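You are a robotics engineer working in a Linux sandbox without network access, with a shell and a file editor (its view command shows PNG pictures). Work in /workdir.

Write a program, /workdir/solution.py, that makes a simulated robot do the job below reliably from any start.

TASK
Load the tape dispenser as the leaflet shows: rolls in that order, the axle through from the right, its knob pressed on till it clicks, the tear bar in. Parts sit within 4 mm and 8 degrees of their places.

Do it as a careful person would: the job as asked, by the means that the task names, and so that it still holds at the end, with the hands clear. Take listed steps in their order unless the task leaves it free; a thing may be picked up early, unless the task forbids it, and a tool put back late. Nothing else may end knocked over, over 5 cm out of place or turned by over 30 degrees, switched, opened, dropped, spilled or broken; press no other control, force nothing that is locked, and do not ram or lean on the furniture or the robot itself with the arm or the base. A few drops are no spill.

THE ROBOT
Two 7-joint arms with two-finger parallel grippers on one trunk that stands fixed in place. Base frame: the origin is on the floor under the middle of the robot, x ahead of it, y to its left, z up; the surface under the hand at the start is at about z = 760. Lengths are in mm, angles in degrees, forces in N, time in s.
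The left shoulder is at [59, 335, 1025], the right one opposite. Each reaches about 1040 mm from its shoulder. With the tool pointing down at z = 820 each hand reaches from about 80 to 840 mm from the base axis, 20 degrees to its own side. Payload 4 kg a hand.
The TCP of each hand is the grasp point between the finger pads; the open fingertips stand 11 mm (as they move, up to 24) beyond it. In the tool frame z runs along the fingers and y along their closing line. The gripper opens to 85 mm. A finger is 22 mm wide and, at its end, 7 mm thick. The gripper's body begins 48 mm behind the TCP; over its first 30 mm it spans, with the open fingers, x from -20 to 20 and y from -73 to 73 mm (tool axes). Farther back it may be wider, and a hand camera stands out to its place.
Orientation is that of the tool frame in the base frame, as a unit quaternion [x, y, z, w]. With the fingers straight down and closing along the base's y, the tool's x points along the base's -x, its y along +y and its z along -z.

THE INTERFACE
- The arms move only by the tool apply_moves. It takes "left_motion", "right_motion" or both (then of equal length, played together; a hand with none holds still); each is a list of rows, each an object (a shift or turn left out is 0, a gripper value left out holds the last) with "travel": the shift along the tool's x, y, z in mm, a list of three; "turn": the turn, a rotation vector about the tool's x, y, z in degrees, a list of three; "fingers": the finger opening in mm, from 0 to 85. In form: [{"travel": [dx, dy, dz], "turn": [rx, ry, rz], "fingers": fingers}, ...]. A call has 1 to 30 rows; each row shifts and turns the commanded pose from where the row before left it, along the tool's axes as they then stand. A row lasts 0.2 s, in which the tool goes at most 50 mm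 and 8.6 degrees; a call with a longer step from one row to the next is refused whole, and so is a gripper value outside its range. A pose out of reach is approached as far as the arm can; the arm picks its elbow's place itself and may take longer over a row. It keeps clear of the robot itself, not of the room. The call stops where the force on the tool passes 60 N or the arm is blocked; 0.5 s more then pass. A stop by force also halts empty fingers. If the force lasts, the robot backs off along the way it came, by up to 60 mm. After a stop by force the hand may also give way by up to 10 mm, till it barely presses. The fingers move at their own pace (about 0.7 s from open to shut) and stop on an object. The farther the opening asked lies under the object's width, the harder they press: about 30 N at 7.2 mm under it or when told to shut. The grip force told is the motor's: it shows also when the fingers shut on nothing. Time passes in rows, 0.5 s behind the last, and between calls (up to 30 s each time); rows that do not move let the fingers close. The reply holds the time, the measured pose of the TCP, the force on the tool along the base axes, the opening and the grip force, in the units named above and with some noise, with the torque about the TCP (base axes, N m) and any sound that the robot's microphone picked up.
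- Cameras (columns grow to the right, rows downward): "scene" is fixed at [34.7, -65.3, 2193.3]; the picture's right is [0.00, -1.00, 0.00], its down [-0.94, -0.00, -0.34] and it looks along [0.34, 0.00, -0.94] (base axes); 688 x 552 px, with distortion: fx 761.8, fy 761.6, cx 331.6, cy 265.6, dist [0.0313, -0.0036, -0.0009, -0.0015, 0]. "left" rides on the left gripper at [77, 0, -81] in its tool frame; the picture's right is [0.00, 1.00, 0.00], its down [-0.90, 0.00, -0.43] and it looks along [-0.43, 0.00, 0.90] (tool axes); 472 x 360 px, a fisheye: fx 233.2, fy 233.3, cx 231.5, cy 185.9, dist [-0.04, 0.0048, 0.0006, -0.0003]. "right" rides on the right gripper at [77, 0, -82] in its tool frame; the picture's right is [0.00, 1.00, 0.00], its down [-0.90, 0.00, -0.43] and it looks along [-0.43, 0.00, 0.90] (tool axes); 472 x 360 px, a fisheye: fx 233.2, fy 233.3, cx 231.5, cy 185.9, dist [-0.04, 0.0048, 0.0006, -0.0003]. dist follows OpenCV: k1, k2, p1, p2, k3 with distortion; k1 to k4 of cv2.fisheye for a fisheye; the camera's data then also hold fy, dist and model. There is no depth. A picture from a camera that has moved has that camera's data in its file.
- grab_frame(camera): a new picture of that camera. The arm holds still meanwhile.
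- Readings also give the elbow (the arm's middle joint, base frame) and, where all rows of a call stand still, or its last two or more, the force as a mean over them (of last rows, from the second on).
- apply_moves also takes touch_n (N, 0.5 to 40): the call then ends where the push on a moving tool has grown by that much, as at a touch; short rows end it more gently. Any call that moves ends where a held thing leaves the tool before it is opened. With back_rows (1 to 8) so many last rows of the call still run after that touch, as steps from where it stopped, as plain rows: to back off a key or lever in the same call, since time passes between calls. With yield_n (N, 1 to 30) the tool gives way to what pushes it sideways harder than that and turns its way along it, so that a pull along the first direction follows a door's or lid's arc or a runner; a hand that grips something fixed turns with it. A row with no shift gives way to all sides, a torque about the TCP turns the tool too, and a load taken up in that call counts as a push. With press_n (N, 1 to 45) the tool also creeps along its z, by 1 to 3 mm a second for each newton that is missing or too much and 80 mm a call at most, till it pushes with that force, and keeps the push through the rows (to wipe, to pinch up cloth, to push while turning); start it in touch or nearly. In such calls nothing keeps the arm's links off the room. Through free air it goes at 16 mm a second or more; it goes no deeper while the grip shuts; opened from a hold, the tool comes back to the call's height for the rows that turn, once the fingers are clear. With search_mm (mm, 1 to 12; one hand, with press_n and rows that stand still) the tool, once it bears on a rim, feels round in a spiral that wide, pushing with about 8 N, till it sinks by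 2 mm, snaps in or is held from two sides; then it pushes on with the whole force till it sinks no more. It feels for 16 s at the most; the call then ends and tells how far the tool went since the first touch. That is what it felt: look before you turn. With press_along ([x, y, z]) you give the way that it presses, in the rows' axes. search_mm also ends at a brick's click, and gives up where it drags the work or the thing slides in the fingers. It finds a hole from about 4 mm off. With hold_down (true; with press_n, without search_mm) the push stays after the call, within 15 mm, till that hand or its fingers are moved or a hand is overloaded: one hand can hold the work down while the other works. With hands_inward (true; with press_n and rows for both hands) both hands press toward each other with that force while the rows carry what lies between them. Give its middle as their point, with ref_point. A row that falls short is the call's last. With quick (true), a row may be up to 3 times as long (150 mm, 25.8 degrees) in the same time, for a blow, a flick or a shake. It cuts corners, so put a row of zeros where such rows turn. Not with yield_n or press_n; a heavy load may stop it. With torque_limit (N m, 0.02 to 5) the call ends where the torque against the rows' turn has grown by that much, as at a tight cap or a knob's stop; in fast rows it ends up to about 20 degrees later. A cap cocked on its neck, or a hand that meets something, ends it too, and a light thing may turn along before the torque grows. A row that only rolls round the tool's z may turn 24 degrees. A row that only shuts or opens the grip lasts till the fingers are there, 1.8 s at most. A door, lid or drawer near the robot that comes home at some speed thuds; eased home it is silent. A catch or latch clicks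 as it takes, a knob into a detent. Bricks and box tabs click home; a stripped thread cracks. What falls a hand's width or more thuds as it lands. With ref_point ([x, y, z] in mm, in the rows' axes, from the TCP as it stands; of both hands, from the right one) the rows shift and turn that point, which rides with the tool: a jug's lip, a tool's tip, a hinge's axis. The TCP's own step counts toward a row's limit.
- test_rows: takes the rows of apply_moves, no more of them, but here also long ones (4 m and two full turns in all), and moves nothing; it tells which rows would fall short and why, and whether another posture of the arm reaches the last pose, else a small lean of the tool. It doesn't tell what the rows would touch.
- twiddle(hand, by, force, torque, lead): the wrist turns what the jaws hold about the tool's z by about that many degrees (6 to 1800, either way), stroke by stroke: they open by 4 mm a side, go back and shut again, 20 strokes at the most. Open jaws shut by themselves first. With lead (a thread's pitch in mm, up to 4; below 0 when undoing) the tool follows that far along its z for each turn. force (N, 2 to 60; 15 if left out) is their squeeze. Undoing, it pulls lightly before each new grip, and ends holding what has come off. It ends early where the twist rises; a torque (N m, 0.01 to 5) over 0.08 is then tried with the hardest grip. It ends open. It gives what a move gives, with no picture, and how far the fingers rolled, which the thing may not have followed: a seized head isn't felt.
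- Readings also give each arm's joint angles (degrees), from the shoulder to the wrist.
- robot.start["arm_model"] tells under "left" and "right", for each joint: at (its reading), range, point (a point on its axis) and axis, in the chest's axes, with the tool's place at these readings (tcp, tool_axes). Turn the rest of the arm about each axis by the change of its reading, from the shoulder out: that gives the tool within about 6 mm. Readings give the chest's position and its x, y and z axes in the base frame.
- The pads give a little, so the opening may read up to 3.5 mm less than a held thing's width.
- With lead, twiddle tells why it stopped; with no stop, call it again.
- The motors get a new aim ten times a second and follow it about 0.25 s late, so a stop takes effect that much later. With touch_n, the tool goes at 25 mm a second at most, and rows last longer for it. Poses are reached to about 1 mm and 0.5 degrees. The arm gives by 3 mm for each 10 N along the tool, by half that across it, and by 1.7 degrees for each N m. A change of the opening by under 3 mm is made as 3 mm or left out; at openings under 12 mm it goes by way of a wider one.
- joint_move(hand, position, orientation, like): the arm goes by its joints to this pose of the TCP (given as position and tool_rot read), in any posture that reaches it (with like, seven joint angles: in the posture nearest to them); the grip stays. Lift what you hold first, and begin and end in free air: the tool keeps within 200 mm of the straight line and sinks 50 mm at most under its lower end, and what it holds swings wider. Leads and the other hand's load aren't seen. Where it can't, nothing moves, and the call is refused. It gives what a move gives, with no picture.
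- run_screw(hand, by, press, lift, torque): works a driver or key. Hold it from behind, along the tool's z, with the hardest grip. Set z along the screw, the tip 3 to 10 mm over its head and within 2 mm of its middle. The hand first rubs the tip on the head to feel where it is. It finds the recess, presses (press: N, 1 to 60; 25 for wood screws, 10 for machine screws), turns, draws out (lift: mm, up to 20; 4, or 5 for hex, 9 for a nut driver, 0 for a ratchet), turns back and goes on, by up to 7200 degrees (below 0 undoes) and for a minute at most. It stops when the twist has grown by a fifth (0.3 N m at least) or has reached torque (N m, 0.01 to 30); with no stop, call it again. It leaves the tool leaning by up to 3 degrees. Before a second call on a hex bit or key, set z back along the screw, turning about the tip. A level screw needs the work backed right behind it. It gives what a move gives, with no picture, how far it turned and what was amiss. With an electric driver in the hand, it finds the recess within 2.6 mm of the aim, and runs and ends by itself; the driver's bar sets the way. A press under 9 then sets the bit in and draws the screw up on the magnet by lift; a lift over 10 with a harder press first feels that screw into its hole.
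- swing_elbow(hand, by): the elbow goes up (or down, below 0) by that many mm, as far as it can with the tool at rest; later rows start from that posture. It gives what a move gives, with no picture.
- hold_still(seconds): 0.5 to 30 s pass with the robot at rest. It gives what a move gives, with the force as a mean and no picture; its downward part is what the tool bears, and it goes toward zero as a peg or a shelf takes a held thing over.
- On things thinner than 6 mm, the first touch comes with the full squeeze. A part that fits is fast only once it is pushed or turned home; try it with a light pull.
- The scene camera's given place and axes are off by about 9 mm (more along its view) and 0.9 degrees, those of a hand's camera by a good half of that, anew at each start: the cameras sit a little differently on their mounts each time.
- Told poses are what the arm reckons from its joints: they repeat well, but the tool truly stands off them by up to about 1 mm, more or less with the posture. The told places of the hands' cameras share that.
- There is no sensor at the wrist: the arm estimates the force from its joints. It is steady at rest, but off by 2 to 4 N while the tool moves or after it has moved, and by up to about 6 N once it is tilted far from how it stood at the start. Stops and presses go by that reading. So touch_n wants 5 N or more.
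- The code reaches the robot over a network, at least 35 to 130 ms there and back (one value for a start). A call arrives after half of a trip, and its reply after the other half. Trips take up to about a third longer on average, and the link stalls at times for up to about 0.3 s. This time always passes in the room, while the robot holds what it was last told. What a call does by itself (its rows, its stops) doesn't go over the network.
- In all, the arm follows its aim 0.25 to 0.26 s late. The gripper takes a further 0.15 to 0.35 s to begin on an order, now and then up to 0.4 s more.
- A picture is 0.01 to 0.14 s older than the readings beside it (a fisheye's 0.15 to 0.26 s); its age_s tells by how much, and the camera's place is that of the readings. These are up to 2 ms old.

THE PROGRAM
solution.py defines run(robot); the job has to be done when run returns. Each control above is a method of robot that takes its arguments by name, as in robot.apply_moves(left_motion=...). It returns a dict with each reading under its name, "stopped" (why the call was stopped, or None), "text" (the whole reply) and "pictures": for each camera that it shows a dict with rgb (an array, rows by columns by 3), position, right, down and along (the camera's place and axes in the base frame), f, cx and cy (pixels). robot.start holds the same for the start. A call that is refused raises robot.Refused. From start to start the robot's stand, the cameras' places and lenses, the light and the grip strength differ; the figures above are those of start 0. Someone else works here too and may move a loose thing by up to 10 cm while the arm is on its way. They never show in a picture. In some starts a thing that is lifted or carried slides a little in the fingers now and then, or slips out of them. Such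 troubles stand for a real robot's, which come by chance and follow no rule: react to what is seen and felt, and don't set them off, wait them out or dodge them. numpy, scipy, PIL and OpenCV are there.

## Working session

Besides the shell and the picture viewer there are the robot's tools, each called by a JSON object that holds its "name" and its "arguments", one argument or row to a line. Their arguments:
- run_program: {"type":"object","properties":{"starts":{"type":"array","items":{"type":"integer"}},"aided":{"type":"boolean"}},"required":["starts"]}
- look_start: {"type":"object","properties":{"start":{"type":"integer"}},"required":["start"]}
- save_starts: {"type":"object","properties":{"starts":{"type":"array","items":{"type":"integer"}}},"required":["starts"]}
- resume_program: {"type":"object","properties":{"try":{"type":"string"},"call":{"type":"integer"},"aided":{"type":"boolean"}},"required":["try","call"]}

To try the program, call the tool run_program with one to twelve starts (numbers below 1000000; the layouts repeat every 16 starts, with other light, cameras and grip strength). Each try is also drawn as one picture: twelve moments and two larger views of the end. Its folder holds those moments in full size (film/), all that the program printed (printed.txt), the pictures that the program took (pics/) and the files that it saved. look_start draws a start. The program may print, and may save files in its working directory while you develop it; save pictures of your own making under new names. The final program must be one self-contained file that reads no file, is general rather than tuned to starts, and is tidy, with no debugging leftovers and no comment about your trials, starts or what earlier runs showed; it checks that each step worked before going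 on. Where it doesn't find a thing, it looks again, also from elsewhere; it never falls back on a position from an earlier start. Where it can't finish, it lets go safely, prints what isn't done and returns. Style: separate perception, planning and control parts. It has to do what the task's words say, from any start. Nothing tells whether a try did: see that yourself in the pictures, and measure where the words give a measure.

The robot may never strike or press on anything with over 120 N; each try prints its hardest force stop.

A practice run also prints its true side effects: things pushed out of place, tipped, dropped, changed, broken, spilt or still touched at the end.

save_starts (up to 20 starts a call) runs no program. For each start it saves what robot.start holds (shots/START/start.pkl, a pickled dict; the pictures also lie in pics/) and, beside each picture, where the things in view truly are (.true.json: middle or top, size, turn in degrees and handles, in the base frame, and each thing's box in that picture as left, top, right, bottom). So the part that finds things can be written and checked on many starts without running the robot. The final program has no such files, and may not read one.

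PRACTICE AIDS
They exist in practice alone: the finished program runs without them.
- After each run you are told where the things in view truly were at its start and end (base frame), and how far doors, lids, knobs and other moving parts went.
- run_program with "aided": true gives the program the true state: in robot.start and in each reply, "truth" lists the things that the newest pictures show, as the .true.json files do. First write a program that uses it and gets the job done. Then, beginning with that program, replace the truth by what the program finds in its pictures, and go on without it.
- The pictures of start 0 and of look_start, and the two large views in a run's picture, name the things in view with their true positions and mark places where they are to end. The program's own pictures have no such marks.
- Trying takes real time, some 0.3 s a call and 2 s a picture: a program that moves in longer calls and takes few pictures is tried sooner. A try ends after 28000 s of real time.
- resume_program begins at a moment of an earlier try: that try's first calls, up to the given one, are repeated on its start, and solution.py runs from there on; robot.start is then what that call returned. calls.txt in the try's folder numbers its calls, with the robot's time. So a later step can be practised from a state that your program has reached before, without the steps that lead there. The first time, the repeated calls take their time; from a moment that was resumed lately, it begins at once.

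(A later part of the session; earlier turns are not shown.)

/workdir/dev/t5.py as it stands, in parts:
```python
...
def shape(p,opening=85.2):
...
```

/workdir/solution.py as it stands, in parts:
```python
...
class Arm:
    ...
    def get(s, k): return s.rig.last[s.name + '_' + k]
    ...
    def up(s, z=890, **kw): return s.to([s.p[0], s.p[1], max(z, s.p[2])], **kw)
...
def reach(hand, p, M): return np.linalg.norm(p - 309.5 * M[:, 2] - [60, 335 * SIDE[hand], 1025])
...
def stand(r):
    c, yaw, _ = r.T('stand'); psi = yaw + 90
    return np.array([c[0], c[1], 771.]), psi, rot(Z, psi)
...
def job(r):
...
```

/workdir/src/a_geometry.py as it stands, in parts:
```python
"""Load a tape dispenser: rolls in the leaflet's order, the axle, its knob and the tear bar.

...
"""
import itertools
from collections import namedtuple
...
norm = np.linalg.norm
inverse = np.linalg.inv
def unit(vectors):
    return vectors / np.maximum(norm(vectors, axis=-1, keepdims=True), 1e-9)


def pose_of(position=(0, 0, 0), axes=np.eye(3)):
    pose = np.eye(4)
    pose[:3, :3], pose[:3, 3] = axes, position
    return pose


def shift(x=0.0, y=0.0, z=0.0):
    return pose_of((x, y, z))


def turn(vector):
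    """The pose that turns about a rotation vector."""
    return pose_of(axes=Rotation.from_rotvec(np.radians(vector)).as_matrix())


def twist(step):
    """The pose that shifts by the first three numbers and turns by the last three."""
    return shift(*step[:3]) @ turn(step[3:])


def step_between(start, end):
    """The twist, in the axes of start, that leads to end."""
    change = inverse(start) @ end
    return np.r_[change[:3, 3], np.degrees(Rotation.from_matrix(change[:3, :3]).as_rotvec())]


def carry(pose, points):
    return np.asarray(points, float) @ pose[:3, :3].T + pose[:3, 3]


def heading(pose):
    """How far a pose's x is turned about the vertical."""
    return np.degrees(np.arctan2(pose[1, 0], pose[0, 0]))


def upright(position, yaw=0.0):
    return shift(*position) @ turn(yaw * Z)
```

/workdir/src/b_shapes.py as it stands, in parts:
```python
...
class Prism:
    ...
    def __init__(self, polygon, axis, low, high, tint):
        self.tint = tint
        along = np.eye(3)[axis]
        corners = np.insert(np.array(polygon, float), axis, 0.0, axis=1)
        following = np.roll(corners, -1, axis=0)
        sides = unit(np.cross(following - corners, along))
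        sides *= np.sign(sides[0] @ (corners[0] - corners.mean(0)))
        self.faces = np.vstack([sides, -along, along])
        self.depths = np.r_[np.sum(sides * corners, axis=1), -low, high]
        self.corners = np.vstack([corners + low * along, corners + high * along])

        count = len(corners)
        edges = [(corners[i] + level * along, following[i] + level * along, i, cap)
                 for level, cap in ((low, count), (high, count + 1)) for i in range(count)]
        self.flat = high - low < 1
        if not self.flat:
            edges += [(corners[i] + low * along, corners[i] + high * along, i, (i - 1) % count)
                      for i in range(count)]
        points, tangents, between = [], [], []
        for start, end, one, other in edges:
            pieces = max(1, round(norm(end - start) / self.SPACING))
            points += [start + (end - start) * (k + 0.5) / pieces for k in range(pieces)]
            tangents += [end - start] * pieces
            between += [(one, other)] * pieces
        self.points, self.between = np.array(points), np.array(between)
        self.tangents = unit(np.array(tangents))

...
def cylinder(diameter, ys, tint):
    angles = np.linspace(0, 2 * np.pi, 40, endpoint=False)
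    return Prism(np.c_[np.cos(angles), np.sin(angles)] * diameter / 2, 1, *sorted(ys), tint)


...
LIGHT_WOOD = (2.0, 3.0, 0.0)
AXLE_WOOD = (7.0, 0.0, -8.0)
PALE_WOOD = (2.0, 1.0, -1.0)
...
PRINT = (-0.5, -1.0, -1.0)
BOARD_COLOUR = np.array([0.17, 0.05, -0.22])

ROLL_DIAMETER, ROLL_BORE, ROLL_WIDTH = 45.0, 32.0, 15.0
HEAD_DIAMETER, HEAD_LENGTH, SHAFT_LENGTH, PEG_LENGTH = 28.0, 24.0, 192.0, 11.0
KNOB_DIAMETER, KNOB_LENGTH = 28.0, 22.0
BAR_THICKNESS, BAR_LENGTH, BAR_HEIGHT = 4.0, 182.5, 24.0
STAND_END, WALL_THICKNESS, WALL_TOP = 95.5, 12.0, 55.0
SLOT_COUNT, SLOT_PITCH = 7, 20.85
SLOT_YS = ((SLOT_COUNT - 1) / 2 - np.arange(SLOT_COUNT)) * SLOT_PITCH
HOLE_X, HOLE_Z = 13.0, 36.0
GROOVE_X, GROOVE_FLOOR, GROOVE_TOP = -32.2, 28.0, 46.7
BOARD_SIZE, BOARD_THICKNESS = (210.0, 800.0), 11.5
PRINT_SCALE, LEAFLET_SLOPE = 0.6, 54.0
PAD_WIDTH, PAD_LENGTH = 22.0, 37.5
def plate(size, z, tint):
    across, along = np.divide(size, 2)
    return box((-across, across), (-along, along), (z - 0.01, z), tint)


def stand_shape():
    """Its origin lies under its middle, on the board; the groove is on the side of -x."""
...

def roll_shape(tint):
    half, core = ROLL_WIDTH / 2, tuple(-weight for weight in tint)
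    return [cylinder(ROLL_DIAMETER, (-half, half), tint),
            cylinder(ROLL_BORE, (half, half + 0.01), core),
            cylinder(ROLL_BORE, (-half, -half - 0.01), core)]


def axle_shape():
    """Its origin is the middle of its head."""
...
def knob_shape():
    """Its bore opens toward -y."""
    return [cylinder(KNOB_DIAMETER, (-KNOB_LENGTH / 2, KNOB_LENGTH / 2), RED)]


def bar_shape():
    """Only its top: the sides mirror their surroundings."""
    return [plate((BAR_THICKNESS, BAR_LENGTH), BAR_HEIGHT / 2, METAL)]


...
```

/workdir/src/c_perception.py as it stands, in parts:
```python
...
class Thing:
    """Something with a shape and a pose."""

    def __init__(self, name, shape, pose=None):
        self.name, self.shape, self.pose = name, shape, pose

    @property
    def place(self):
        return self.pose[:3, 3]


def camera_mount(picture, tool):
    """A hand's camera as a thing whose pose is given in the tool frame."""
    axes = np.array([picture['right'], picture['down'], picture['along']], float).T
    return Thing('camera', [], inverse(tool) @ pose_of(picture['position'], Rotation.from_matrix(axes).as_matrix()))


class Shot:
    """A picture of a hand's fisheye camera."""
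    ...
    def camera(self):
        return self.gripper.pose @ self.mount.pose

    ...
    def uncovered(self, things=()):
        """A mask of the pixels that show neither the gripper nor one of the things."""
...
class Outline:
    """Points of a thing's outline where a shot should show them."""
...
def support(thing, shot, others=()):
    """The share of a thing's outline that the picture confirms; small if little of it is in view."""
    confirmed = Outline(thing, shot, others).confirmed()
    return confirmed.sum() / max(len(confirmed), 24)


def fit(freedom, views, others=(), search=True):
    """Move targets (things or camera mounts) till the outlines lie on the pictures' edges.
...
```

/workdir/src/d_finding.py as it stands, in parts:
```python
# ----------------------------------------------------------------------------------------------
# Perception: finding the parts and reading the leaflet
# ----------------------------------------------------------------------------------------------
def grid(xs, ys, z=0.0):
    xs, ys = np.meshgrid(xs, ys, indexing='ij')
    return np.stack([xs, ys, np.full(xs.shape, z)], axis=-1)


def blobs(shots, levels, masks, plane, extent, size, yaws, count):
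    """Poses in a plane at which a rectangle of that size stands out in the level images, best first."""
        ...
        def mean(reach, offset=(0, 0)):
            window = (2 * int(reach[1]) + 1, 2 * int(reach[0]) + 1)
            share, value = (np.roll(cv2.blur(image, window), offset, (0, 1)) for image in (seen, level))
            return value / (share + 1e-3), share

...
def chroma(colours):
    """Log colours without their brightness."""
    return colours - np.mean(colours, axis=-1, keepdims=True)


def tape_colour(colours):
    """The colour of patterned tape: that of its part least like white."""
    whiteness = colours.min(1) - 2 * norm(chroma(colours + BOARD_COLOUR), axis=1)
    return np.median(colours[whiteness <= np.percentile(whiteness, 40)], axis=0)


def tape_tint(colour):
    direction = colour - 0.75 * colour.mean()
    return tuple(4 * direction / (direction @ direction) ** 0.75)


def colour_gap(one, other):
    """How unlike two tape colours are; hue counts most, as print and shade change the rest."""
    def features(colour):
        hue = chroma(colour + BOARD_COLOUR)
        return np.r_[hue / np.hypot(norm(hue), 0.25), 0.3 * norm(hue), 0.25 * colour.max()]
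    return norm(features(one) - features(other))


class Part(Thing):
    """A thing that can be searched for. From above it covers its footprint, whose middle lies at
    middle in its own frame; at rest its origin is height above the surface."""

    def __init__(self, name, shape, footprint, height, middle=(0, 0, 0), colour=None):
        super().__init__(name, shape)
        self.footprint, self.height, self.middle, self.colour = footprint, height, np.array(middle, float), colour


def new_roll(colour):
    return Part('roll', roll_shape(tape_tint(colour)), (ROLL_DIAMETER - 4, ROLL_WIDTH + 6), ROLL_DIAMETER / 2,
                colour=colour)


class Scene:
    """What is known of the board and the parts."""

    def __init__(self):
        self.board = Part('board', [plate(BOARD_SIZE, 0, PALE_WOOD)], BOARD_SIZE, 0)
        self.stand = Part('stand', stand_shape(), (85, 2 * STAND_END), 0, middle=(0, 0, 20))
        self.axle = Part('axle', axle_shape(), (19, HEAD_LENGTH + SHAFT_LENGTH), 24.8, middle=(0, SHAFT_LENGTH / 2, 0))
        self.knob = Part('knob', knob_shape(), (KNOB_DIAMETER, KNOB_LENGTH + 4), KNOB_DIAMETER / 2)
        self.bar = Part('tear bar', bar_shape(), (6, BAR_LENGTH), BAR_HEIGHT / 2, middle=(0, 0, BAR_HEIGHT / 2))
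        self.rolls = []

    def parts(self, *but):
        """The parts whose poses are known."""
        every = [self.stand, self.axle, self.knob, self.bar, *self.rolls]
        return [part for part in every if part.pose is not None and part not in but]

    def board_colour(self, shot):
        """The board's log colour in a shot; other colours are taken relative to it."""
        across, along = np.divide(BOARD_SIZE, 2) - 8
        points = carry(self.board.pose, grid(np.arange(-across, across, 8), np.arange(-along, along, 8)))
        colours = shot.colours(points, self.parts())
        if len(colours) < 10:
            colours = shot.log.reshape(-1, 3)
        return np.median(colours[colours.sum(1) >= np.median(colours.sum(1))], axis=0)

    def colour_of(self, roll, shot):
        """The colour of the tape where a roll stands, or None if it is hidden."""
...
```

View /workdir/view/a.png

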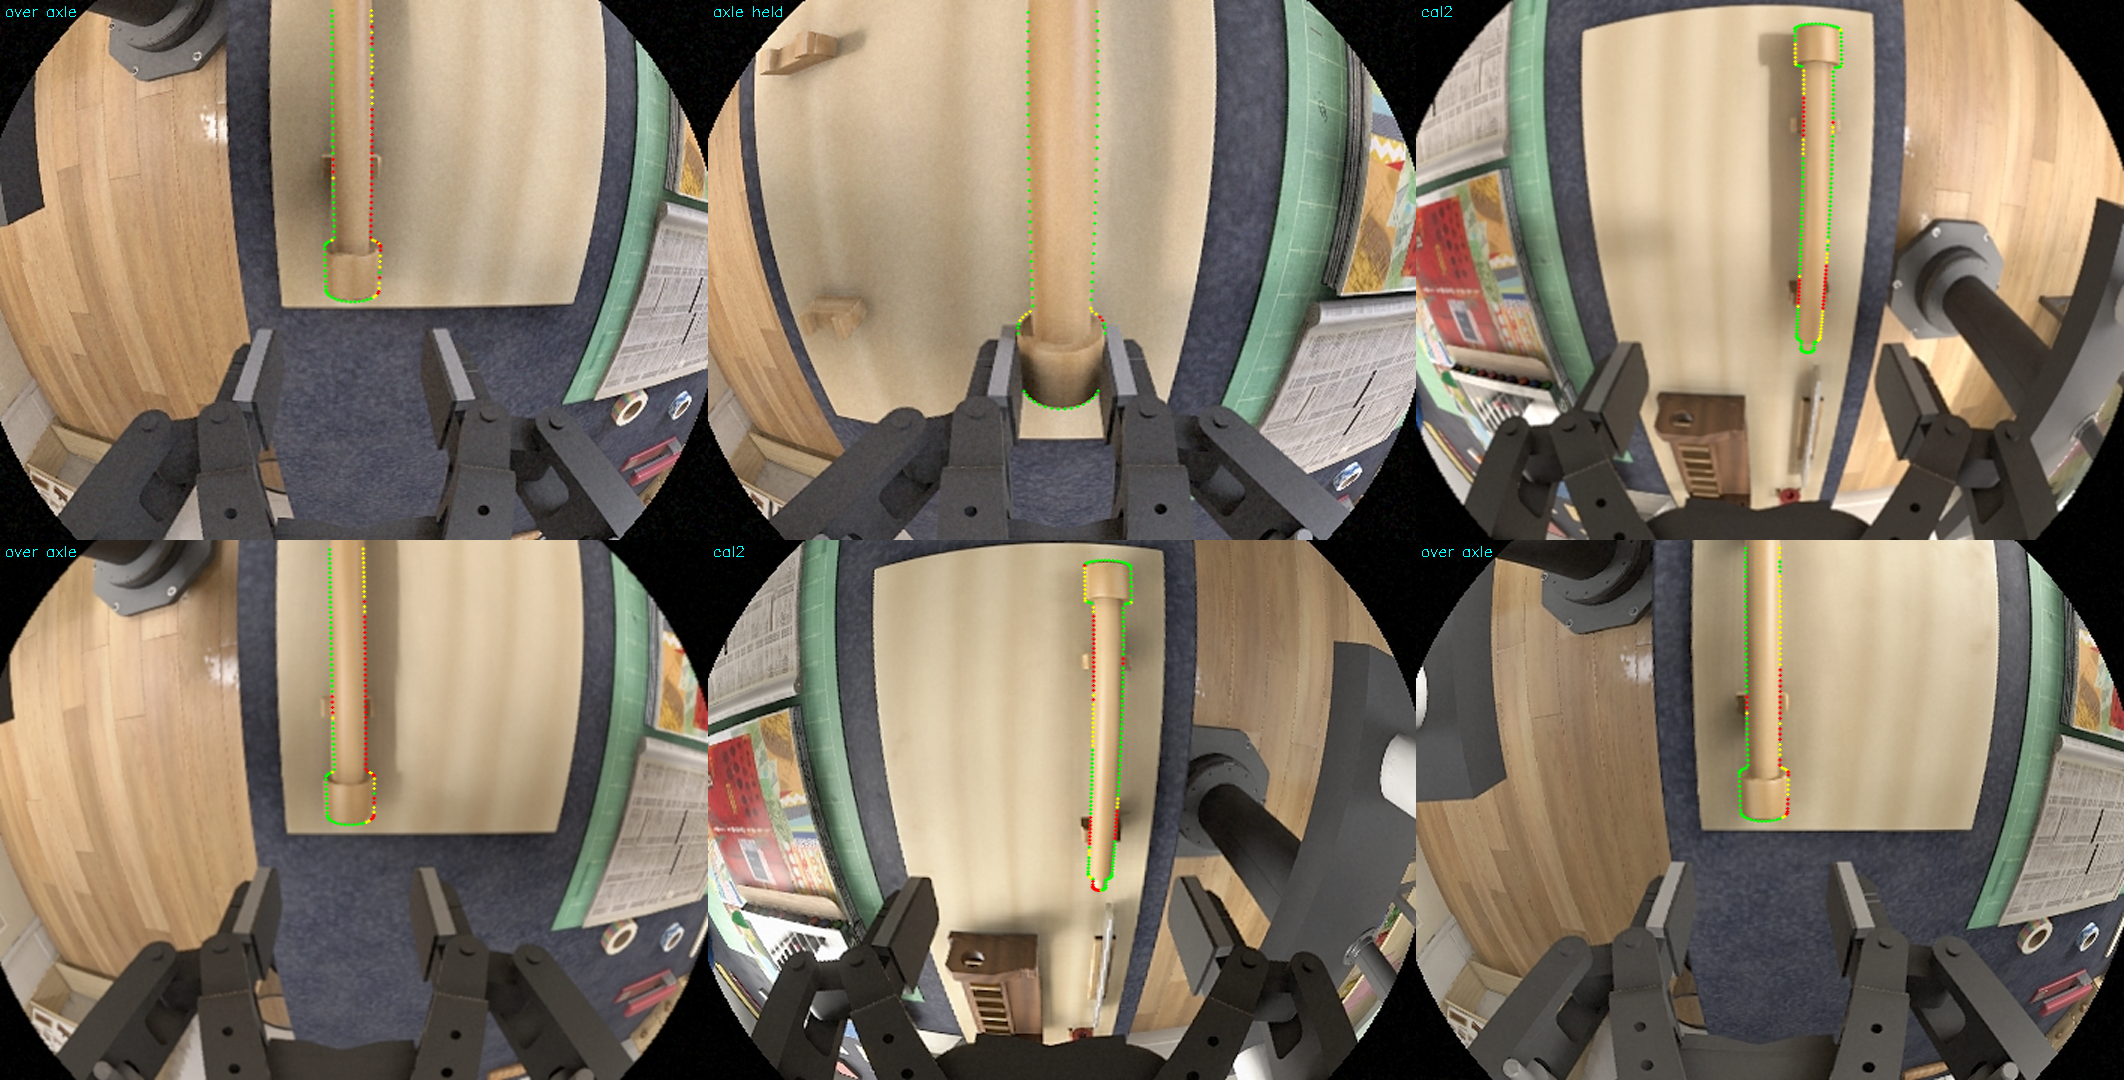

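```bash
cd /workdir && python3 - <<'E'
p='src/b_shapes.py'; s=open(p).read()
s=s.replace("AXLE_WOOD = (7.0, 0.0, -8.0)","AXLE_WOOD = (9.0, 0.0, -9.0)")
s=s.replace("BOARD_COLOUR = np.array([0.17, 0.05, -0.22])\n","BOARD_COLOUR = np.array([0.17, 0.05, -0.22])\nSTAND_ON_BOARD = np.array([-0.65, -0.85, -0.9])\n")
s=s.replace('''def roll_shape(tint):
    half, core = ROLL_WIDTH / 2, tuple(-weight for weight in tint)
    return [cylinder(ROLL_DIAMETER, (-half, half), tint),
            cylinder(ROLL_BORE, (half, half + 0.01), core),
            cylinder(ROLL_BORE, (-half, -half - 0.01), core)]
''','''def roll_shape(tape, core):
    half = ROLL_WIDTH / 2
    return [cylinder(ROLL_DIAMETER, (-half, half), tape),
            cylinder(ROLL_BORE, (half, half + 0.01), core),
            cylinder(ROLL_BORE, (-half, -half - 0.01), core)]
''')
s=s.replace('''            pieces = max(1, round(norm(end - start) / self.SPACING))
''','''            pieces = max(3 if self.flat and count == 4 else 1, round(norm(end - start) / self.SPACING))
''')
open(p,'w').write(s)

p='src/c_perception.py'; s=open(p).read()
s=s.replace('''    """Something with a shape and a pose."""

    def __init__(self, name, shape, pose=None):
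        self.name, self.shape, self.pose = name, shape, pose

    @property
    def place(self):
        return self.pose[:3, 3]
''','''    """Something with a shape and a pose. If it rides on a carrier, local is its pose on that."""

    def __init__(self, name, shape, pose=None):
        self.name, self.shape, self.local, self.carrier = name, shape, pose, None

    @property
    def pose(self):
        return self.carrier.pose @ self.local if self.carrier else self.local

    @pose.setter
    def pose(self, pose):
        self.local = inverse(self.carrier.pose) @ pose if self.carrier else pose

    @property
    def place(self):
        return self.pose[:3, 3]

    def put(self, local, carrier=None):
        self.local, self.carrier = local, carrier
''')
s=s.replace('''    """The share of a thing's outline that the picture confirms; small if little of it is in view."""
    confirmed = Outline(thing, shot, others).confirmed()
    return confirmed.sum() / max(len(confirmed), 24)
''','''    """How much of a thing's outline the picture confirms; small if little of it is in view.

    The ends count as much as the sides, so that a long thing can't slip along itself unnoticed.
    """
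    outline = Outline(thing, shot, others)
    confirmed = outline.confirmed()
    ends = np.abs(outline.outward @ thing.pose[:3, 1]) > 0.5
    whole = confirmed.sum() / max(len(confirmed), 1)
    shares = [(confirmed[group].sum() + whole) / (group.sum() + 1) for group in (ends, ~ends)]
    return np.sqrt(np.prod(shares)) * min(len(confirmed) / 24, 1)
''')
open(p,'w').write(s)

p='src/d_finding.py'; s=open(p).read()
s=s[:s.index('class Part(Thing):')]
s+='''class Part(Thing):
    """A thing that can be searched for.

    From above it covers its footprint, whose middle lies at middle in its own frame. At rest its
    origin is height above the board. An outline with less support than enough is not believed.
    """

    def __init__(self, name, shape, footprint, height=0.0, middle=(0, 0, 0), enough=0.5):
        super().__init__(name, shape)
        self.footprint, self.height, self.middle, self.enough = footprint, height, np.array(middle, float), enough


class Roll(Part):
    """A roll of tape; its colour is relative to the board's."""

    def __init__(self, colour):
        super().__init__('roll', None, (ROLL_DIAMETER - 4, ROLL_WIDTH + 6), ROLL_DIAMETER / 2, enough=0.45)
        self.colour = colour
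        self.seen_against(0)

    def seen_against(self, background):
        self.shape = roll_shape(tape_tint(self.colour - background), tape_tint(-self.colour))


class Scene:
    """What is known of the board and the parts."""

    def __init__(self):
        self.board = Part('board', [plate(BOARD_SIZE, 0, PALE_WOOD)], BOARD_SIZE, enough=0.3)
        self.stand = Part('stand', stand_shape(), (85, 2 * STAND_END), middle=(0, 0, 20), enough=0.4)
        self.axle = Part('axle', axle_shape(), (19, HEAD_LENGTH + SHAFT_LENGTH), CRADLE_HEIGHT,
                         middle=(0, SHAFT_LENGTH / 2, 0), enough=0.4)
        self.knob = Part('knob', knob_shape(), (KNOB_DIAMETER, KNOB_LENGTH + 4), KNOB_DIAMETER / 2)
        self.bar = Part('tear bar', bar_shape(), (6, BAR_LENGTH), BAR_HEIGHT / 2, middle=(0, 0, BAR_HEIGHT / 2))
        self.rolls = []

    def parts(self, *but):
        """The parts whose poses are known."""
        every = [self.stand, self.axle, self.knob, self.bar, *self.rolls]
        return [part for part in every if part.pose is not None and part not in but]

    def board_colour(self, shot):
        """The board's log colour in a shot; other colours are taken relative to it."""
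        across, along = np.divide(BOARD_SIZE, 2) - 8
        points = carry(self.board.pose, grid(np.arange(-across, across, 8), np.arange(-along, along, 8)))
        colours = shot.colours(points, self.parts())
        if len(colours) < 10:
            colours = shot.log.reshape(-1, 3)
        return np.median(colours[colours.sum(1) >= np.median(colours.sum(1))], axis=0)

    def colour_of(self, roll, shot):
        """The colour of the tape where a roll stands, or None if it is hidden."""
        angles, ys = np.meshgrid(np.radians(np.arange(0, 360, 6)), np.linspace(-5, 5, 5))
        outward = np.stack([np.cos(angles), 0 * ys, np.sin(angles)], axis=-1).reshape(-1, 3)
        points = carry(roll.pose, outward * ROLL_DIAMETER / 2 + ys.reshape(-1, 1) * Y)
        outward = outward @ roll.pose[:3, :3].T
        lit = (np.sum(unit(shot.camera[:3, 3] - points) * outward, axis=1) > 0.25) & (outward[:, 2] > 0.6)
        colours = shot.colours(points[lit]) if lit.any() else []
        return tape_colour(colours - self.board_colour(shot)) if len(colours) > 10 else None

    def looks_like(self, part, shot):
        """Whether the colour at a roll's place is its own rather than another roll's."""
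        if part not in self.rolls:
            return True
        colour = self.colour_of(part, shot)
        if colour is None:
            return False
        gaps = {roll: colour_gap(colour, roll.colour) for roll in self.rolls}
        return gaps[part] < min(0.5, min(gaps.values()) + 0.05)

    def best_fit(self, part, shots, poses, spread):
        """Fit a part from each of the poses; gives the best support and its pose."""
        before, results = part.local, [(0.0, None)]
        for part.pose in poses:
            others = self.parts(*(other for other in self.parts() if other.carrier is part and len(poses) > 1))
            fit({part: spread}, [(part, shot) for shot in shots], others)
            if self.looks_like(part, shots[0]):
                results.append((max(support(part, shot, others) for shot in shots), part.pose))
        part.local = before
        return max(results, key=lambda result: result[0])

    def track(self, part, shots, spread, poses=None):
        """Fit a part near where it was, or near the poses; if that fails, its pose stays as it was."""
        quality, pose = self.best_fit(part, shots, [part.pose] if poses is None else poses, spread)
        if quality >= part.enough:
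            part.pose = pose
        return quality >= part.enough

    def seek(self, part, shots, yaws):
        """Search the shots for a part that rests on or beside the board, turned by one of the yaws."""
        tint, others = np.float32(part.shape[0].tint), self.parts(part)
        levels = [np.clip((shot.log - self.board_colour(shot)) @ tint, -1, 3) for shot in shots]
        masks = [shot.uncovered(other for other in others if other.carrier is not part) for shot in shots]
        plane = self.board.pose @ shift(z=part.height + part.middle[2])
        found = blobs(shots, levels, masks, plane, np.divide(BOARD_SIZE, 2) + 10, part.footprint, yaws, 5)
        poses = [pose @ shift(*-part.middle) for pose in found]
        length = part.footprint[1]
        return self.track(part, shots, (10, 8 + length / 15, 0, 0, 0, 2 + 300 / length), poses)

    def find_board(self, shots):
        levels = [shot.log @ np.float32(PALE_WOOD) for shot in shots]
        poses = blobs(shots, levels, [shot.uncovered() for shot in shots], shift(600, 0, SURFACE + BOARD_THICKNESS),
                      (300, 400), BOARD_SIZE, range(-15, 16, 3), 3)
        return self.track(self.board, shots, (15, 25, 0, 0, 0, 3), poses)

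    def calibrate(self, mount, shots):
        """Refine a camera's mount and the stand's pose together; true if the shots bear them out."""
        views = [(self.stand, shot) for shot in shots]
        fit({self.stand: (10, 10, 8, 0, 0, 5)}, views)
        for _ in range(2):
            fit({mount: (3, 3, 3, 1, 1, 1), self.stand: (5, 5, 5, 0, 0, 3)},
                views + [(shot.gripper, shot) for shot in shots], search=False)
        return min(support(*view) for view in views[-2:]) >= self.stand.enough

    def level(self, height):
        """Set the height of the board's top."""
        for thing in (self.board, self.stand):
            thing.pose = upright((*thing.place[:2], height), heading(thing.pose))

    def find_rolls(self, shot):
        """Add the rolls that the shot shows on the board and that are not yet known."""
        board = self.board_colour(shot)
        level = 4 * norm(chroma(shot.log - board), axis=2) + 2 * np.maximum((board - shot.log).min(2) - 0.4, 0)
        plane, inner = self.board.pose @ shift(z=ROLL_DIAMETER / 2), np.divide(BOARD_SIZE, 2) - 15
        for pose in blobs([shot], [np.minimum(level, 2)], [shot.uncovered(self.parts())], plane, inner,
                          (ROLL_DIAMETER - 4, ROLL_WIDTH + 6), [0], 14):
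            colours = shot.colours(carry(pose, grid(np.arange(-14, 15, 2), np.arange(-8, 9, 2))))
            if len(colours) < 60:
                continue
            roll = Roll(tape_colour(colours - board))
            if not self.track(roll, [shot], (8, 10, 0, 0, 0, 12), [pose]):
                continue
            roll.colour = self.colour_of(roll, shot)
            if (roll.colour is not None and np.all(np.abs(carry(inverse(plane), roll.place)[:2]) < inner)
                    and all(norm(roll.place - part.place) > 22 for part in self.parts())):
                roll.seen_against(0)
                self.rolls.append(roll)

    def read_leaflet(self, shot):
        """The rolls, from left to right, as the leaflet's picture from above shows them; None if in doubt."""
        footprint = np.multiply(self.stand.footprint, PRINT_SCALE)
        panel = Part('panel', [plate(footprint, 0, PRINT)], footprint, enough=0.6)
        slope = self.board.pose @ shift(BOARD_SIZE[0] / 2 + 4, 0, -BOARD_THICKNESS) @ turn(-LEAFLET_SLOPE * Y)
        poses = blobs([shot], [shot.log @ np.float32(PRINT)], [shot.uncovered()], slope @ shift(x=130), (130, 600),
                      footprint, [0], 4)
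        if len(self.rolls) < SLOT_COUNT or not self.track(panel, [shot], (8, 8, 12, 0, 0, 3), poses):
            return None
        spots = [PRINT_SCALE * grid(HOLE_X + np.arange(-17, 18, 2), y + np.arange(-4, 5)) for y in SLOT_YS]
        patches = [shot.colours(carry(panel.pose, spot)) - self.board_colour(shot) for spot in spots]
        if min(map(len, patches)) < 50:
            return None
        gaps = np.array([[colour_gap(tape_colour(patch), roll.colour) for roll in self.rolls] for patch in patches])
        chosen, worst, margin = match(gaps)
        return [self.rolls[index] for index in chosen] if worst < 0.55 and margin > 0.06 else None
'''
s=s.replace('''class Part(Thing):
    """A thing that can be searched for.
''','''def match(gaps):
    """The best column for each row, the widest gap among them, and by how much any other choice is worse."""
    rows, columns = linear_sum_assignment(gaps)
    rivals = []
    for pair in zip(rows, columns):
        without = gaps.copy()
        without[pair] = 10
        rivals.append(without[linear_sum_assignment(without)].sum())
    return columns, gaps[rows, columns].max(), min(rivals) - gaps[rows, columns].sum()


def calibrate_on_pads(mount, shots):
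    """Find a camera's mount roughly, from where it sees its own gripper's pads."""
    views, told, results = [(shot.gripper, shot) for shot in shots], mount.pose, []
    for depth in (0, -12, 12, -24, 24):
        mount.pose = told @ shift(z=depth)
        fit({mount: (10, 10, 8, 0, 0, 1)}, views)
        results.append((np.mean([support(*view) for view in views]), mount.pose))
    mount.pose = max(results, key=lambda result: result[0])[1]


class Part(Thing):
    """A thing that can be searched for.
''')
open(p,'w').write(s)
p='src/b_shapes.py'; s=open(p).read()
s=s.replace("BOARD_SIZE, BOARD_THICKNESS = (210.0, 800.0), 11.5\n","SURFACE, BOARD_SIZE, BOARD_THICKNESS, CRADLE_HEIGHT = 760.0, (210.0, 800.0), 11.5, 24.8\n")
open(p,'w').write(s)
E
cat > src/e_planning.py <<'E'


# ----------------------------------------------------------------------------------------------
# Planning: seats, grips and tool poses
# ----------------------------------------------------------------------------------------------

SIDES = {'left': 1, 'right': -1}
DOWN = turn(180 * Y)
WRIST_TO_TCP, EASY_REACH = 309.5, 700.0
CLEAR_HEIGHT = SURFACE + 130
SIGHT = carry(turn(-15 * Y), Z)

ROLL_SEATS = [shift(HOLE_X, y, HOLE_Z + 0.5) for y in SLOT_YS]
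AXLE_SEAT = shift(HOLE_X, -STAND_END - HEAD_LENGTH / 2, HOLE_Z)
KNOB_SEAT = shift(HOLE_X, STAND_END + 1 + KNOB_LENGTH / 2, HOLE_Z)
BAR_SEAT = shift(GROOVE_X, 0, GROOVE_FLOOR + BAR_HEIGHT / 2)

# The fingers close along a part's x. The TCP stays depth short of the part's origin, and offset
# along its y. The tool may spin about the part's y, by another angle at each end of the way, and
# lean about its x. Widths: of the part, and the openings to come with, to hold and to let go.
Grip = namedtuple('Grip', 'hands yaw depth offset spin lean width opening squeeze release')
ROLL_GRIP = Grip(('left', 'right'), 90, 16, 0, 24, 15, ROLL_DIAMETER, 60, 38, 54)
AXLE_GRIP = Grip(('right',), 270, 14, -2, 30, 0, HEAD_DIAMETER, 48, 0, 44)
KNOB_GRIP = Grip(('left',), 270, 18, 2, 40, 0, KNOB_DIAMETER, 44, 0, 44)
BAR_GRIP = Grip(('right', 'left'), 270, 24, 0, 0, 20, BAR_THICKNESS, 24, 0, 16)
STOP_GRIP = KNOB_GRIP._replace(depth=14, opening=36)


def shoulder(hand):
    return np.array([59.0, 335.0 * SIDES[hand], 1025.0])


def bearing(hand, tool):
    x, y, _ = tool[:3, 3] - shoulder(hand)
    return np.degrees(np.arctan2(y, x))


def overreach(hand, tool):
    """How far the wrist would be beyond easy reach, with the tool there or a little higher."""
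    wrist = carry(tool, -WRIST_TO_TCP * Z) - shoulder(hand)
    return max(norm(wrist), norm(wrist + 70 * Z), EASY_REACH) - EASY_REACH


def coordinates(hand, tool):
    """A tool pose as position, tilt from straight down, and a yaw within the wrist's range."""
    axis = np.cross(tool[:3, 2], Z)
    tilt = unit(axis) * np.degrees(np.arctan2(norm(axis), -tool[2, 2]))
    yaw = heading(turn(-tilt) @ tool @ DOWN)
    return np.r_[tool[:3, 3], tilt, bearing(hand, tool) + (yaw - bearing(hand, tool)) % 360]


def tool_pose(values):
    return shift(*values[:3]) @ turn(values[3:6]) @ turn(values[6] * Z) @ DOWN


def straight_way(hand, start, end, step):
    """Tool poses from start to end, each at most a row apart; a long turn begins with quick rolls."""
    start, end = coordinates(hand, start), coordinates(hand, end)
    rows = max(norm(end[:3] - start[:3]) / step, norm(end[3:6] - start[3:6]) / 6, 1)
    way = []
    while abs(end[6] - start[6]) > 5 * rows + 22:
        start[6] += 22 * np.sign(end[6] - start[6])
        way.append(tool_pose(start))
    rows = int(np.ceil(max(rows, (norm(end[3:6] - start[3:6]) + abs(end[6] - start[6])) / 8.2)))
    return way + [tool_pose(start + (end - start) * k / rows) for k in range(1, rows + 1)]


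def raised(pose, height):
    return shift(z=max(height - pose[2, 3], 0)) @ pose


def mid_posture(hand, tool):
    """Joint angles, far from their limits, that bring the tool about there."""
    towards, side = bearing(hand, tool), SIDES[hand]
    return [-side * towards, 40, 0, 70, 0, 70, side * (180 + towards - coordinates(hand, tool)[6])]


def parking_pose(hand, yaw):
    return tool_pose(np.r_[400, 330 * SIDES[hand], SURFACE + 240, 0, 0, 0, yaw])


def view_pose(hand, mount, target, distance, yaw, tilt=0):
    """A tool pose that shows the target from so far, tipped ahead by tilt and outward as reach needs."""
    outward = unit(np.cross(target - shoulder(hand), Z))
    poses = [shift(*target) @ turn(more * outward) @ turn(-tilt * Y) @ turn(yaw * Z) @ DOWN
             @ shift(*(-distance * SIGHT - mount.place)) for more in range(0, 55, 3)]
    return min(poses, key=lambda pose: overreach(hand, pose))


def hold_pose(grip, lean):
    """The pose of a part in the tool frame when it is gripped."""
    return inverse(shift(y=grip.offset) @ turn(lean * X) @ turn(grip.yaw * Z) @ DOWN @ shift(z=-grip.depth))


def spin_for(hand, grip, pose, hold):
    """The least spin that lets a hand hold a part at a pose; and its cost, which grows fast beyond reach."""
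    outward = -1 if pose[:3, 0] @ (pose[:3, 3] - shoulder(hand)) > 0 else 1
    cost, spin = min((spin + 2 * overreach(hand, pose @ turn(outward * spin * Y) @ inverse(hold)), spin)
                     for spin in range(0, grip.spin + 1, 2))
    return turn(outward * spin * Y), cost


def tool_for(hand, grip, pose, hold):
    """The tool pose that has a part at a pose."""
    return pose @ spin_for(hand, grip, pose, hold)[0] @ inverse(hold)


def choose_hand(grip, poses, favourite):
    """The hand, and the part's pose in it, with which all the poses are reached most easily."""
    options = []
    for hand, lean in itertools.product(grip.hands, range(0, grip.lean + 1, 5)):
        hold = hold_pose(grip, -SIDES[hand] * lean)
        cost = max(spin_for(hand, grip, pose, hold)[1] for pose in poses) + 0.9 * lean + 8 * (hand != favourite)
        options.append((cost, hand, hold))
    return min(options, key=lambda option: option[0])[1:]
E
cat > src/f_control.py <<'E'


# ----------------------------------------------------------------------------------------------
# Control: the arms
# ----------------------------------------------------------------------------------------------

class Setback(Exception):
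    """A step has not worked."""


class Rig:
    """Both arms and the robot's latest readings."""

    def __init__(self, robot):
        self.robot, self.readings = robot, robot.start
        self.arms = {hand: Arm(self, hand) for hand in SIDES}

    def call(self, control, **arguments):
        try:
            reply = getattr(self.robot, control)(**arguments)
        except self.robot.Refused as refusal:
            raise Setback(f'{control} was refused: {refusal}') from None
        if 'left_position' in reply:
            self.readings = reply
        return reply

    def resume(self):
        """Plan on from where the tools are."""
        for arm in self.arms.values():
            arm.aim, arm.rows = arm.pose, []

    def move(self, **options):
        """Play the rows that the arms have queued; gives the reason if they were stopped."""
        busy = [arm for arm in self.arms.values() if arm.rows]
        count = max((len(arm.rows) for arm in busy), default=0)
        motions = {f'{arm.hand}_motion': arm.rows + [STILL] * (count - len(arm.rows)) for arm in busy}
        for arm in busy:
            arm.rows = []
        for first in range(0, count, 30):
            chunk = {name: rows[first:first + 30] for name, rows in motions.items()}
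            stopped = self.call('apply_moves', **chunk, **options)['stopped']
            if stopped:
                self.resume()
                return stopped
        return None

    def go(self):
        """Play the queued rows, which should meet nothing."""
        stopped = self.move()
        if stopped:
            raise Setback(stopped)

    def squeeze(self, force, rows):
        """Press the hands toward each other; true if something snapped home."""
        left, right = self.arms['left'], self.arms['right']
        middle = carry(inverse(right.pose), left.pose[:3, 3]) / 2
        reply = self.call('apply_moves', left_motion=[STILL] * rows, right_motion=[STILL] * rows,
                          press_n=force, hands_inward=True, ref_point=middle.tolist())
        self.resume()
        return 'snap' in str(reply.get('heard'))


STILL = {'travel': [0, 0, 0]}


class Arm:
    """One arm with its gripper and camera. aim is the tool pose that its queued rows lead to."""

    def __init__(self, rig, hand):
        self.rig, self.hand = rig, hand
        self.aim, self.rows = self.pose, []
        self.mount = camera_mount(rig.readings['pictures'][hand], self.pose)

    def reading(self, name):
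        return self.rig.readings[f'{self.hand}_{name}']

    @property
    def pose(self):
        return pose_of(self.reading('position'), Rotation.from_quat(self.reading('tool_rot')).as_matrix())

    def shot(self, reply):
        return Shot(reply['pictures'][self.hand], self.mount, self.pose, self.reading('width'))

    def look(self):
        return self.shot(self.rig.call('grab_frame', camera=self.hand))

    def holds(self, grip):
        return abs(self.reading('width') - grip.width) < 2.5

    def is_at(self, goal):
        miss = step_between(self.pose, goal)
        return norm(miss[:3]) < 4 and norm(miss[3:]) < 2

    def to(self, goal, step=48.0):
        """Queue a straight move."""
        for pose in straight_way(self.hand, self.aim, goal, step):
            row = step_between(self.aim, pose)
            row = np.r_[row[:3].round(1), row[3:].round(2)]
            self.rows.append({'travel': row[:3].tolist(), 'turn': row[3:].tolist()})
            self.aim = self.aim @ twist(row)
        return self

    def fingers(self, opening):
        """Queue a row that only moves the fingers."""
        self.rows.append({'fingers': opening})
        return self

    def go(self):
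        self.rig.go()

    def land(self, goal):
        """Go straight to a goal in free air and rest there.

        The arm ignores the smallest changes of its aim, so the last row is made a sizeable one.
        """
        detour = shift(z=3) @ goal @ turn(1.5 * Z)
        self.to(detour).to(goal).rows.append(STILL)
        self.go()
        if self.is_at(goal):
            self.aim = self.pose
        return self.is_at(goal)

    def travel(self, goal, opening=None):
        """Go to a goal over the top of everything; if the arm falls short, in another posture."""
        way = step_between(self.aim, goal)
        if norm(way[:2]) > 15 or norm(way[3:]) > 10:
            self.rise()
            if goal[2, 3] < CLEAR_HEIGHT - 1:
                self.to(raised(goal, CLEAR_HEIGHT))
        if opening is not None and abs(self.reading('width') - opening) > 2:
            if not self.rows:
                self.to(shift(z=3) @ goal)
            self.rows[0]['fingers'] = opening
        if not self.land(goal):
            self.to(raised(self.aim, CLEAR_HEIGHT + 90)).go()
            self.swing_to(raised(goal, CLEAR_HEIGHT + 70))
            if not self.land(goal):
                raise Setback(f'the {self.hand} arm does not reach')

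    def rise(self):
        """Queue a move straight up to the clear height."""
        if self.aim[2, 3] < CLEAR_HEIGHT - 1:
            self.to(raised(self.aim, CLEAR_HEIGHT), 35)
        return self

    def swing_to(self, goal):
        """Go to a high goal by the joints, into a posture that leaves room both ways."""
        self.rig.call('joint_move', hand=self.hand, position=goal[:3, 3].tolist(),
                      orientation=Rotation.from_matrix(goal[:3, :3]).as_quat().tolist(),
                      like=mid_posture(self.hand, goal))
        self.aim = self.pose

    def feel(self, goal, force):
        """Go straight to a goal, but stop at a touch; gives how far short of it the tool is."""
        self.to(goal, 5)
        self.rig.move(touch_n=force)
        return norm(self.pose[:3, 3] - goal[:3, 3])

    def park(self):
        goal = parking_pose(self.hand, np.clip(coordinates(self.hand, self.aim)[6], 90, 270))
        if norm(goal[:3, 3] - self.aim[:3, 3]) > 5:
            self.rise().to(goal).go()
E
cat > src/g_job.py <<'E'


# ----------------------------------------------------------------------------------------------
# The job
# ----------------------------------------------------------------------------------------------

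ATTEMPTS = 5
STANDOFF = 55.0
STATIONS = (250, -230, 0, 130, -120, 340, -340)
NUDGES = (0.0, 0.0, -1.0, 1.0, -2.0)


class Job:
    """The steps of the job. Each one checks its result, and can be tried again from where it failed."""

    def __init__(self, robot):
        self.rig, self.scene = Rig(robot), Scene()
        self.left, self.right = self.rig.arms['left'], self.rig.arms['right']
        self.stand = self.scene.stand
        self.order, self.taken_from = None, {}
        self.busy, self.attempt = self.left, 0

    def steps(self):
        return [('finding the parts and reading the leaflet', self.survey),
                *((f'roll {slot + 1}', functools.partial(self.load_roll, slot)) for slot in range(SLOT_COUNT)),
                ('the axle', self.insert_axle),
                ('the knob', self.press_knob),
                ('the tear bar', self.insert_bar),
                ('the final check', self.inspect)]

    def persist(self, name, step):
        for self.attempt in range(ATTEMPTS):
            try:
                step()
                return True
            except Setback as setback:
                print(f'{name}: {setback}')
                self.notice_losses()
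        return False

    def run(self):
        steps = self.steps()
        while steps and self.persist(*steps[0]):
            steps.pop(0)
        self.persist('letting go', self.withdraw)
        print('Not done: ' + ', '.join(name for name, _ in steps) if steps else 'The dispenser is loaded.')

    # Looking

    def use(self, arm):
        """Make room for an arm, unless the other one has its hands full."""
        other = self.left if arm is self.right else self.right
        if not self.held_by(other):
            other.park()
        self.busy = arm
        return arm

    def view(self, arm, target, distance, yaw, tilt=0):
        arm.travel(view_pose(arm.hand, arm.mount, target, distance, yaw, tilt))
        return arm.look()

    def nearest_arm(self, target):
        """The nearer one of the arms whose hands are empty."""
        arms = [arm for arm in self.rig.arms.values() if not self.held_by(arm)]
        return self.use(min(arms, key=lambda arm: norm(target - shoulder(arm.hand))))

    def view_board(self, station, distance=250):
        target = carry(self.scene.board.pose, station * Y)
        return self.view(self.nearest_arm(target), target, distance, 180, 20)

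    def survey(self):
        if self.stand.pose is None:
            self.find_stand()
        self.calibrate()
        scene = self.scene
        for station in STATIONS:
            missing = [part for part in (scene.knob, scene.axle, scene.bar) if part.pose is None]
            if self.order and not missing:
                return
            shot = self.view_board(station)
            for part in missing:
                scene.seek(part, [shot], range(-12, 13, 4))
            known = len(scene.rolls)
            scene.find_rolls(shot)
            if not self.order and len(scene.rolls) >= SLOT_COUNT and (self.attempt or len(scene.rolls) > known):
                target = carry(scene.board.pose, (BOARD_SIZE[0] / 2 + 45, station, 45))
                self.order = scene.read_leaflet(self.view(self.busy, target, 200, 180, 45))
        raise Setback('a part or the order of the rolls was not found')

    def find_stand(self):
        """Bring the arms into good postures, and find the board and the stand from high up."""
        shots = []
        for arm in self.rig.arms.values():
            first = arm.shot(self.rig.robot.start) if not self.attempt else None
            ahead, aside = 470 + 60 * NUDGES[self.attempt], 250 - 20 * self.attempt
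            arm.swing_to(shift(ahead, aside * SIDES[arm.hand], SURFACE + 270) @ turn(-25 * Y) @ turn(180 * Z) @ DOWN)
            arm.fingers(85).go()
            shots.append(arm.look())
            if first:
                calibrate_on_pads(arm.mount, [first, shots[-1]])
        if not (self.scene.find_board(shots) and self.scene.seek(self.stand, shots, range(-40, 41, 10))):
            raise Setback('the stand was not found')

    def calibrate(self):
        """Look at the stand from both ends with each hand, to learn just how the cameras sit."""
        heights = []
        for arm in (self.right, self.left):
            self.use(arm)
            middle = carry(self.stand.pose, self.stand.middle)
            shots = [self.view(arm, middle, 190 + 10 * self.attempt, yaw) for yaw in (270, 90)]
            if not self.scene.calibrate(arm.mount, shots):
                self.stand.put(None)
                raise Setback('the stand is not where it seemed to be')
            heights.append(self.stand.place[2])
        self.scene.level(np.mean(heights))

    def hunt(self, part):
        """Look for a part that is not where it was: there first, then all along the board."""
        last = carry(inverse(self.scene.board.pose) @ part.pose, part.middle)[1]
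        step = int(np.clip(800 / part.footprint[1], 4, 20))
        for station in (last, *sorted(STATIONS, key=lambda station: abs(station - last))):
            if self.scene.seek(part, [self.view_board(station)], range(-90, 90, step)):
                return
        raise Setback(f'the {part.name} was not found')

    def check_stand(self, shot):
        """Refine the stand's pose; true if it has hardly changed."""
        before = self.stand.pose
        if not self.scene.track(self.stand, [shot], (5, 5, 0, 0, 0, 2.5)):
            self.busy.rise().go()
            self.hunt(self.stand)
            raise Setback('the stand has been moved')
        return norm(step_between(before, self.stand.pose)) < 3

    # Handling

    def held_by(self, arm):
        return next((part for part in self.scene.parts() if part.carrier is arm), None)

    def notice_losses(self):
        """Forget the grip on whatever has left the fingers."""
        for arm in self.rig.arms.values():
            part = self.held_by(arm)
            if part and not arm.holds(self.taken_from[part][0]):
                place = (*part.place[:2], self.scene.board.place[2] + part.height)
                part.put(upright(place, heading(part.pose)))

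    def grasp(self, arm, part, grip, hold):
        """Look at a part from close by, and close the fingers on it."""
        for _ in range(3):
            before = part.pose
            arm.travel(tool_for(arm.hand, grip, before, hold) @ shift(z=-STANDOFF), grip.opening)
            shot = arm.look()
            if part.carrier is self.stand:
                self.check_stand(shot)
            if not self.scene.track(part, [shot], (8, 8, 0, 0, 0, 2 + 200 / part.footprint[1])):
                self.hunt(part)
                raise Setback(f'the {part.name} has been moved')
            if norm(step_between(before, part.pose)) < 6:
                break
        tool = tool_for(arm.hand, grip, part.pose, hold)
        arm.to(tool @ shift(z=15 - STANDOFF)).go()
        if arm.feel(tool, 8) < 2.5:
            arm.fingers(grip.squeeze).go()
            if arm.holds(grip):
                return
        arm.fingers(grip.opening).to(arm.aim @ shift(z=-STANDOFF), 25).go()
        raise Setback(f'the fingers missed the {part.name}')

    def fetch(self, part, grip, *seats):
        """Have a part in the hand that best reaches it and its seats on the stand; gives that arm."""
        if part.carrier in self.rig.arms.values():
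            return self.use(part.carrier)
        hand, hold = choose_hand(grip, [part.pose] + [self.stand.pose @ seat for seat in seats], self.busy.hand)
        arm = self.use(self.rig.arms[hand])
        self.grasp(arm, part, grip, hold)
        self.taken_from[part] = grip, part.pose
        part.put(hold, arm)
        arm.rise()
        return arm

    def tool_at(self, part, seat):
        """The tool pose that has a held part at a place on the stand."""
        return tool_for(part.carrier.hand, self.taken_from[part][0], self.stand.pose @ seat, part.local)

    def hover(self, part, seat, spread):
        """Hold a part near the stand, and see how it lies in the fingers and just where the stand is."""
        arm = part.carrier
        for _ in range(3):
            arm.travel(self.tool_at(part, seat))
            shot = arm.look()
            if not arm.holds(self.taken_from[part][0]):
                raise Setback(f'the {part.name} has slipped out')
            if not self.scene.track(part, [shot], spread):
                raise Setback(f'the {part.name} is not seen in the fingers')
            if self.check_stand(shot):
                return

    def release(self, part, seat):
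        """Let a part go at its seat, and draw the fingers back."""
        arm, grip = part.carrier, self.taken_from[part][0]
        part.put(seat, self.stand)
        arm.fingers(grip.release).to(arm.aim @ shift(z=-STANDOFF), 28).rows.append(STILL)
        arm.go()

    def is_seated(self, part, seat, shot, spread):
        """Whether the shot shows a part at its seat."""
        part.put(seat, self.stand)
        seen = self.scene.track(part, [shot], spread)
        return seen and np.all(np.abs(step_between(seat, part.local)) <= (3.8, 3, 3, 6, 6, 6))

    def withdraw(self):
        """Put back whatever is still held, and take the hands away."""
        for arm in self.rig.arms.values():
            part = self.held_by(arm)
            if part:
                grip, pose = self.taken_from[part]
                tool = tool_for(arm.hand, grip, pose, part.local)
                self.use(arm).travel(shift(z=30) @ tool)
                arm.feel(tool, 6)
                part.put(pose)
                arm.fingers(grip.release).to(arm.aim @ shift(z=-STANDOFF), 28).go()
        for arm in self.rig.arms.values():
            arm.park()

    # The steps

    def load_roll(self, slot):
        roll, seat = self.order[slot], ROLL_SEATS[slot]
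        arm = self.fetch(roll, ROLL_GRIP, seat)
        self.hover(roll, shift(z=STANDOFF) @ seat, (0, 6, 6, 10, 0, 0))
        tool = self.tool_at(roll, shift(y=0.5 * NUDGES[self.attempt]) @ seat)
        arm.to(shift(z=18) @ tool, 20).go()
        if arm.feel(tool, 8) > 2.5:
            raise Setback('the roll does not go into its slot')
        self.release(roll, seat)
        roll.seen_against(STAND_ON_BOARD)
        shot = arm.look()
        self.check_stand(shot)
        if not self.is_seated(roll, seat, shot, (4, 3, 0, 0, 0, 3)):
            raise Setback('the roll is not seen in its slot')

    def insert_axle(self):
        axle, left = self.scene.axle, self.left
        start = shift(y=-SHAFT_LENGTH - PEG_LENGTH - 8) @ AXLE_SEAT
        right = self.fetch(axle, AXLE_GRIP, start, AXLE_SEAT)
        self.hover(axle, shift(0, -45, 50) @ AXLE_SEAT, (0, 6, 3, 6, 0, 1.5))
        right.travel(self.tool_at(axle, start))
        self.sight_axle()

        stop = tool_for('left', STOP_GRIP, self.stand.pose @ KNOB_SEAT, hold_pose(STOP_GRIP, 0))
        left.travel(shift(y=8) @ stop, STOP_GRIP.opening)
        left.to(stop, 4).go()
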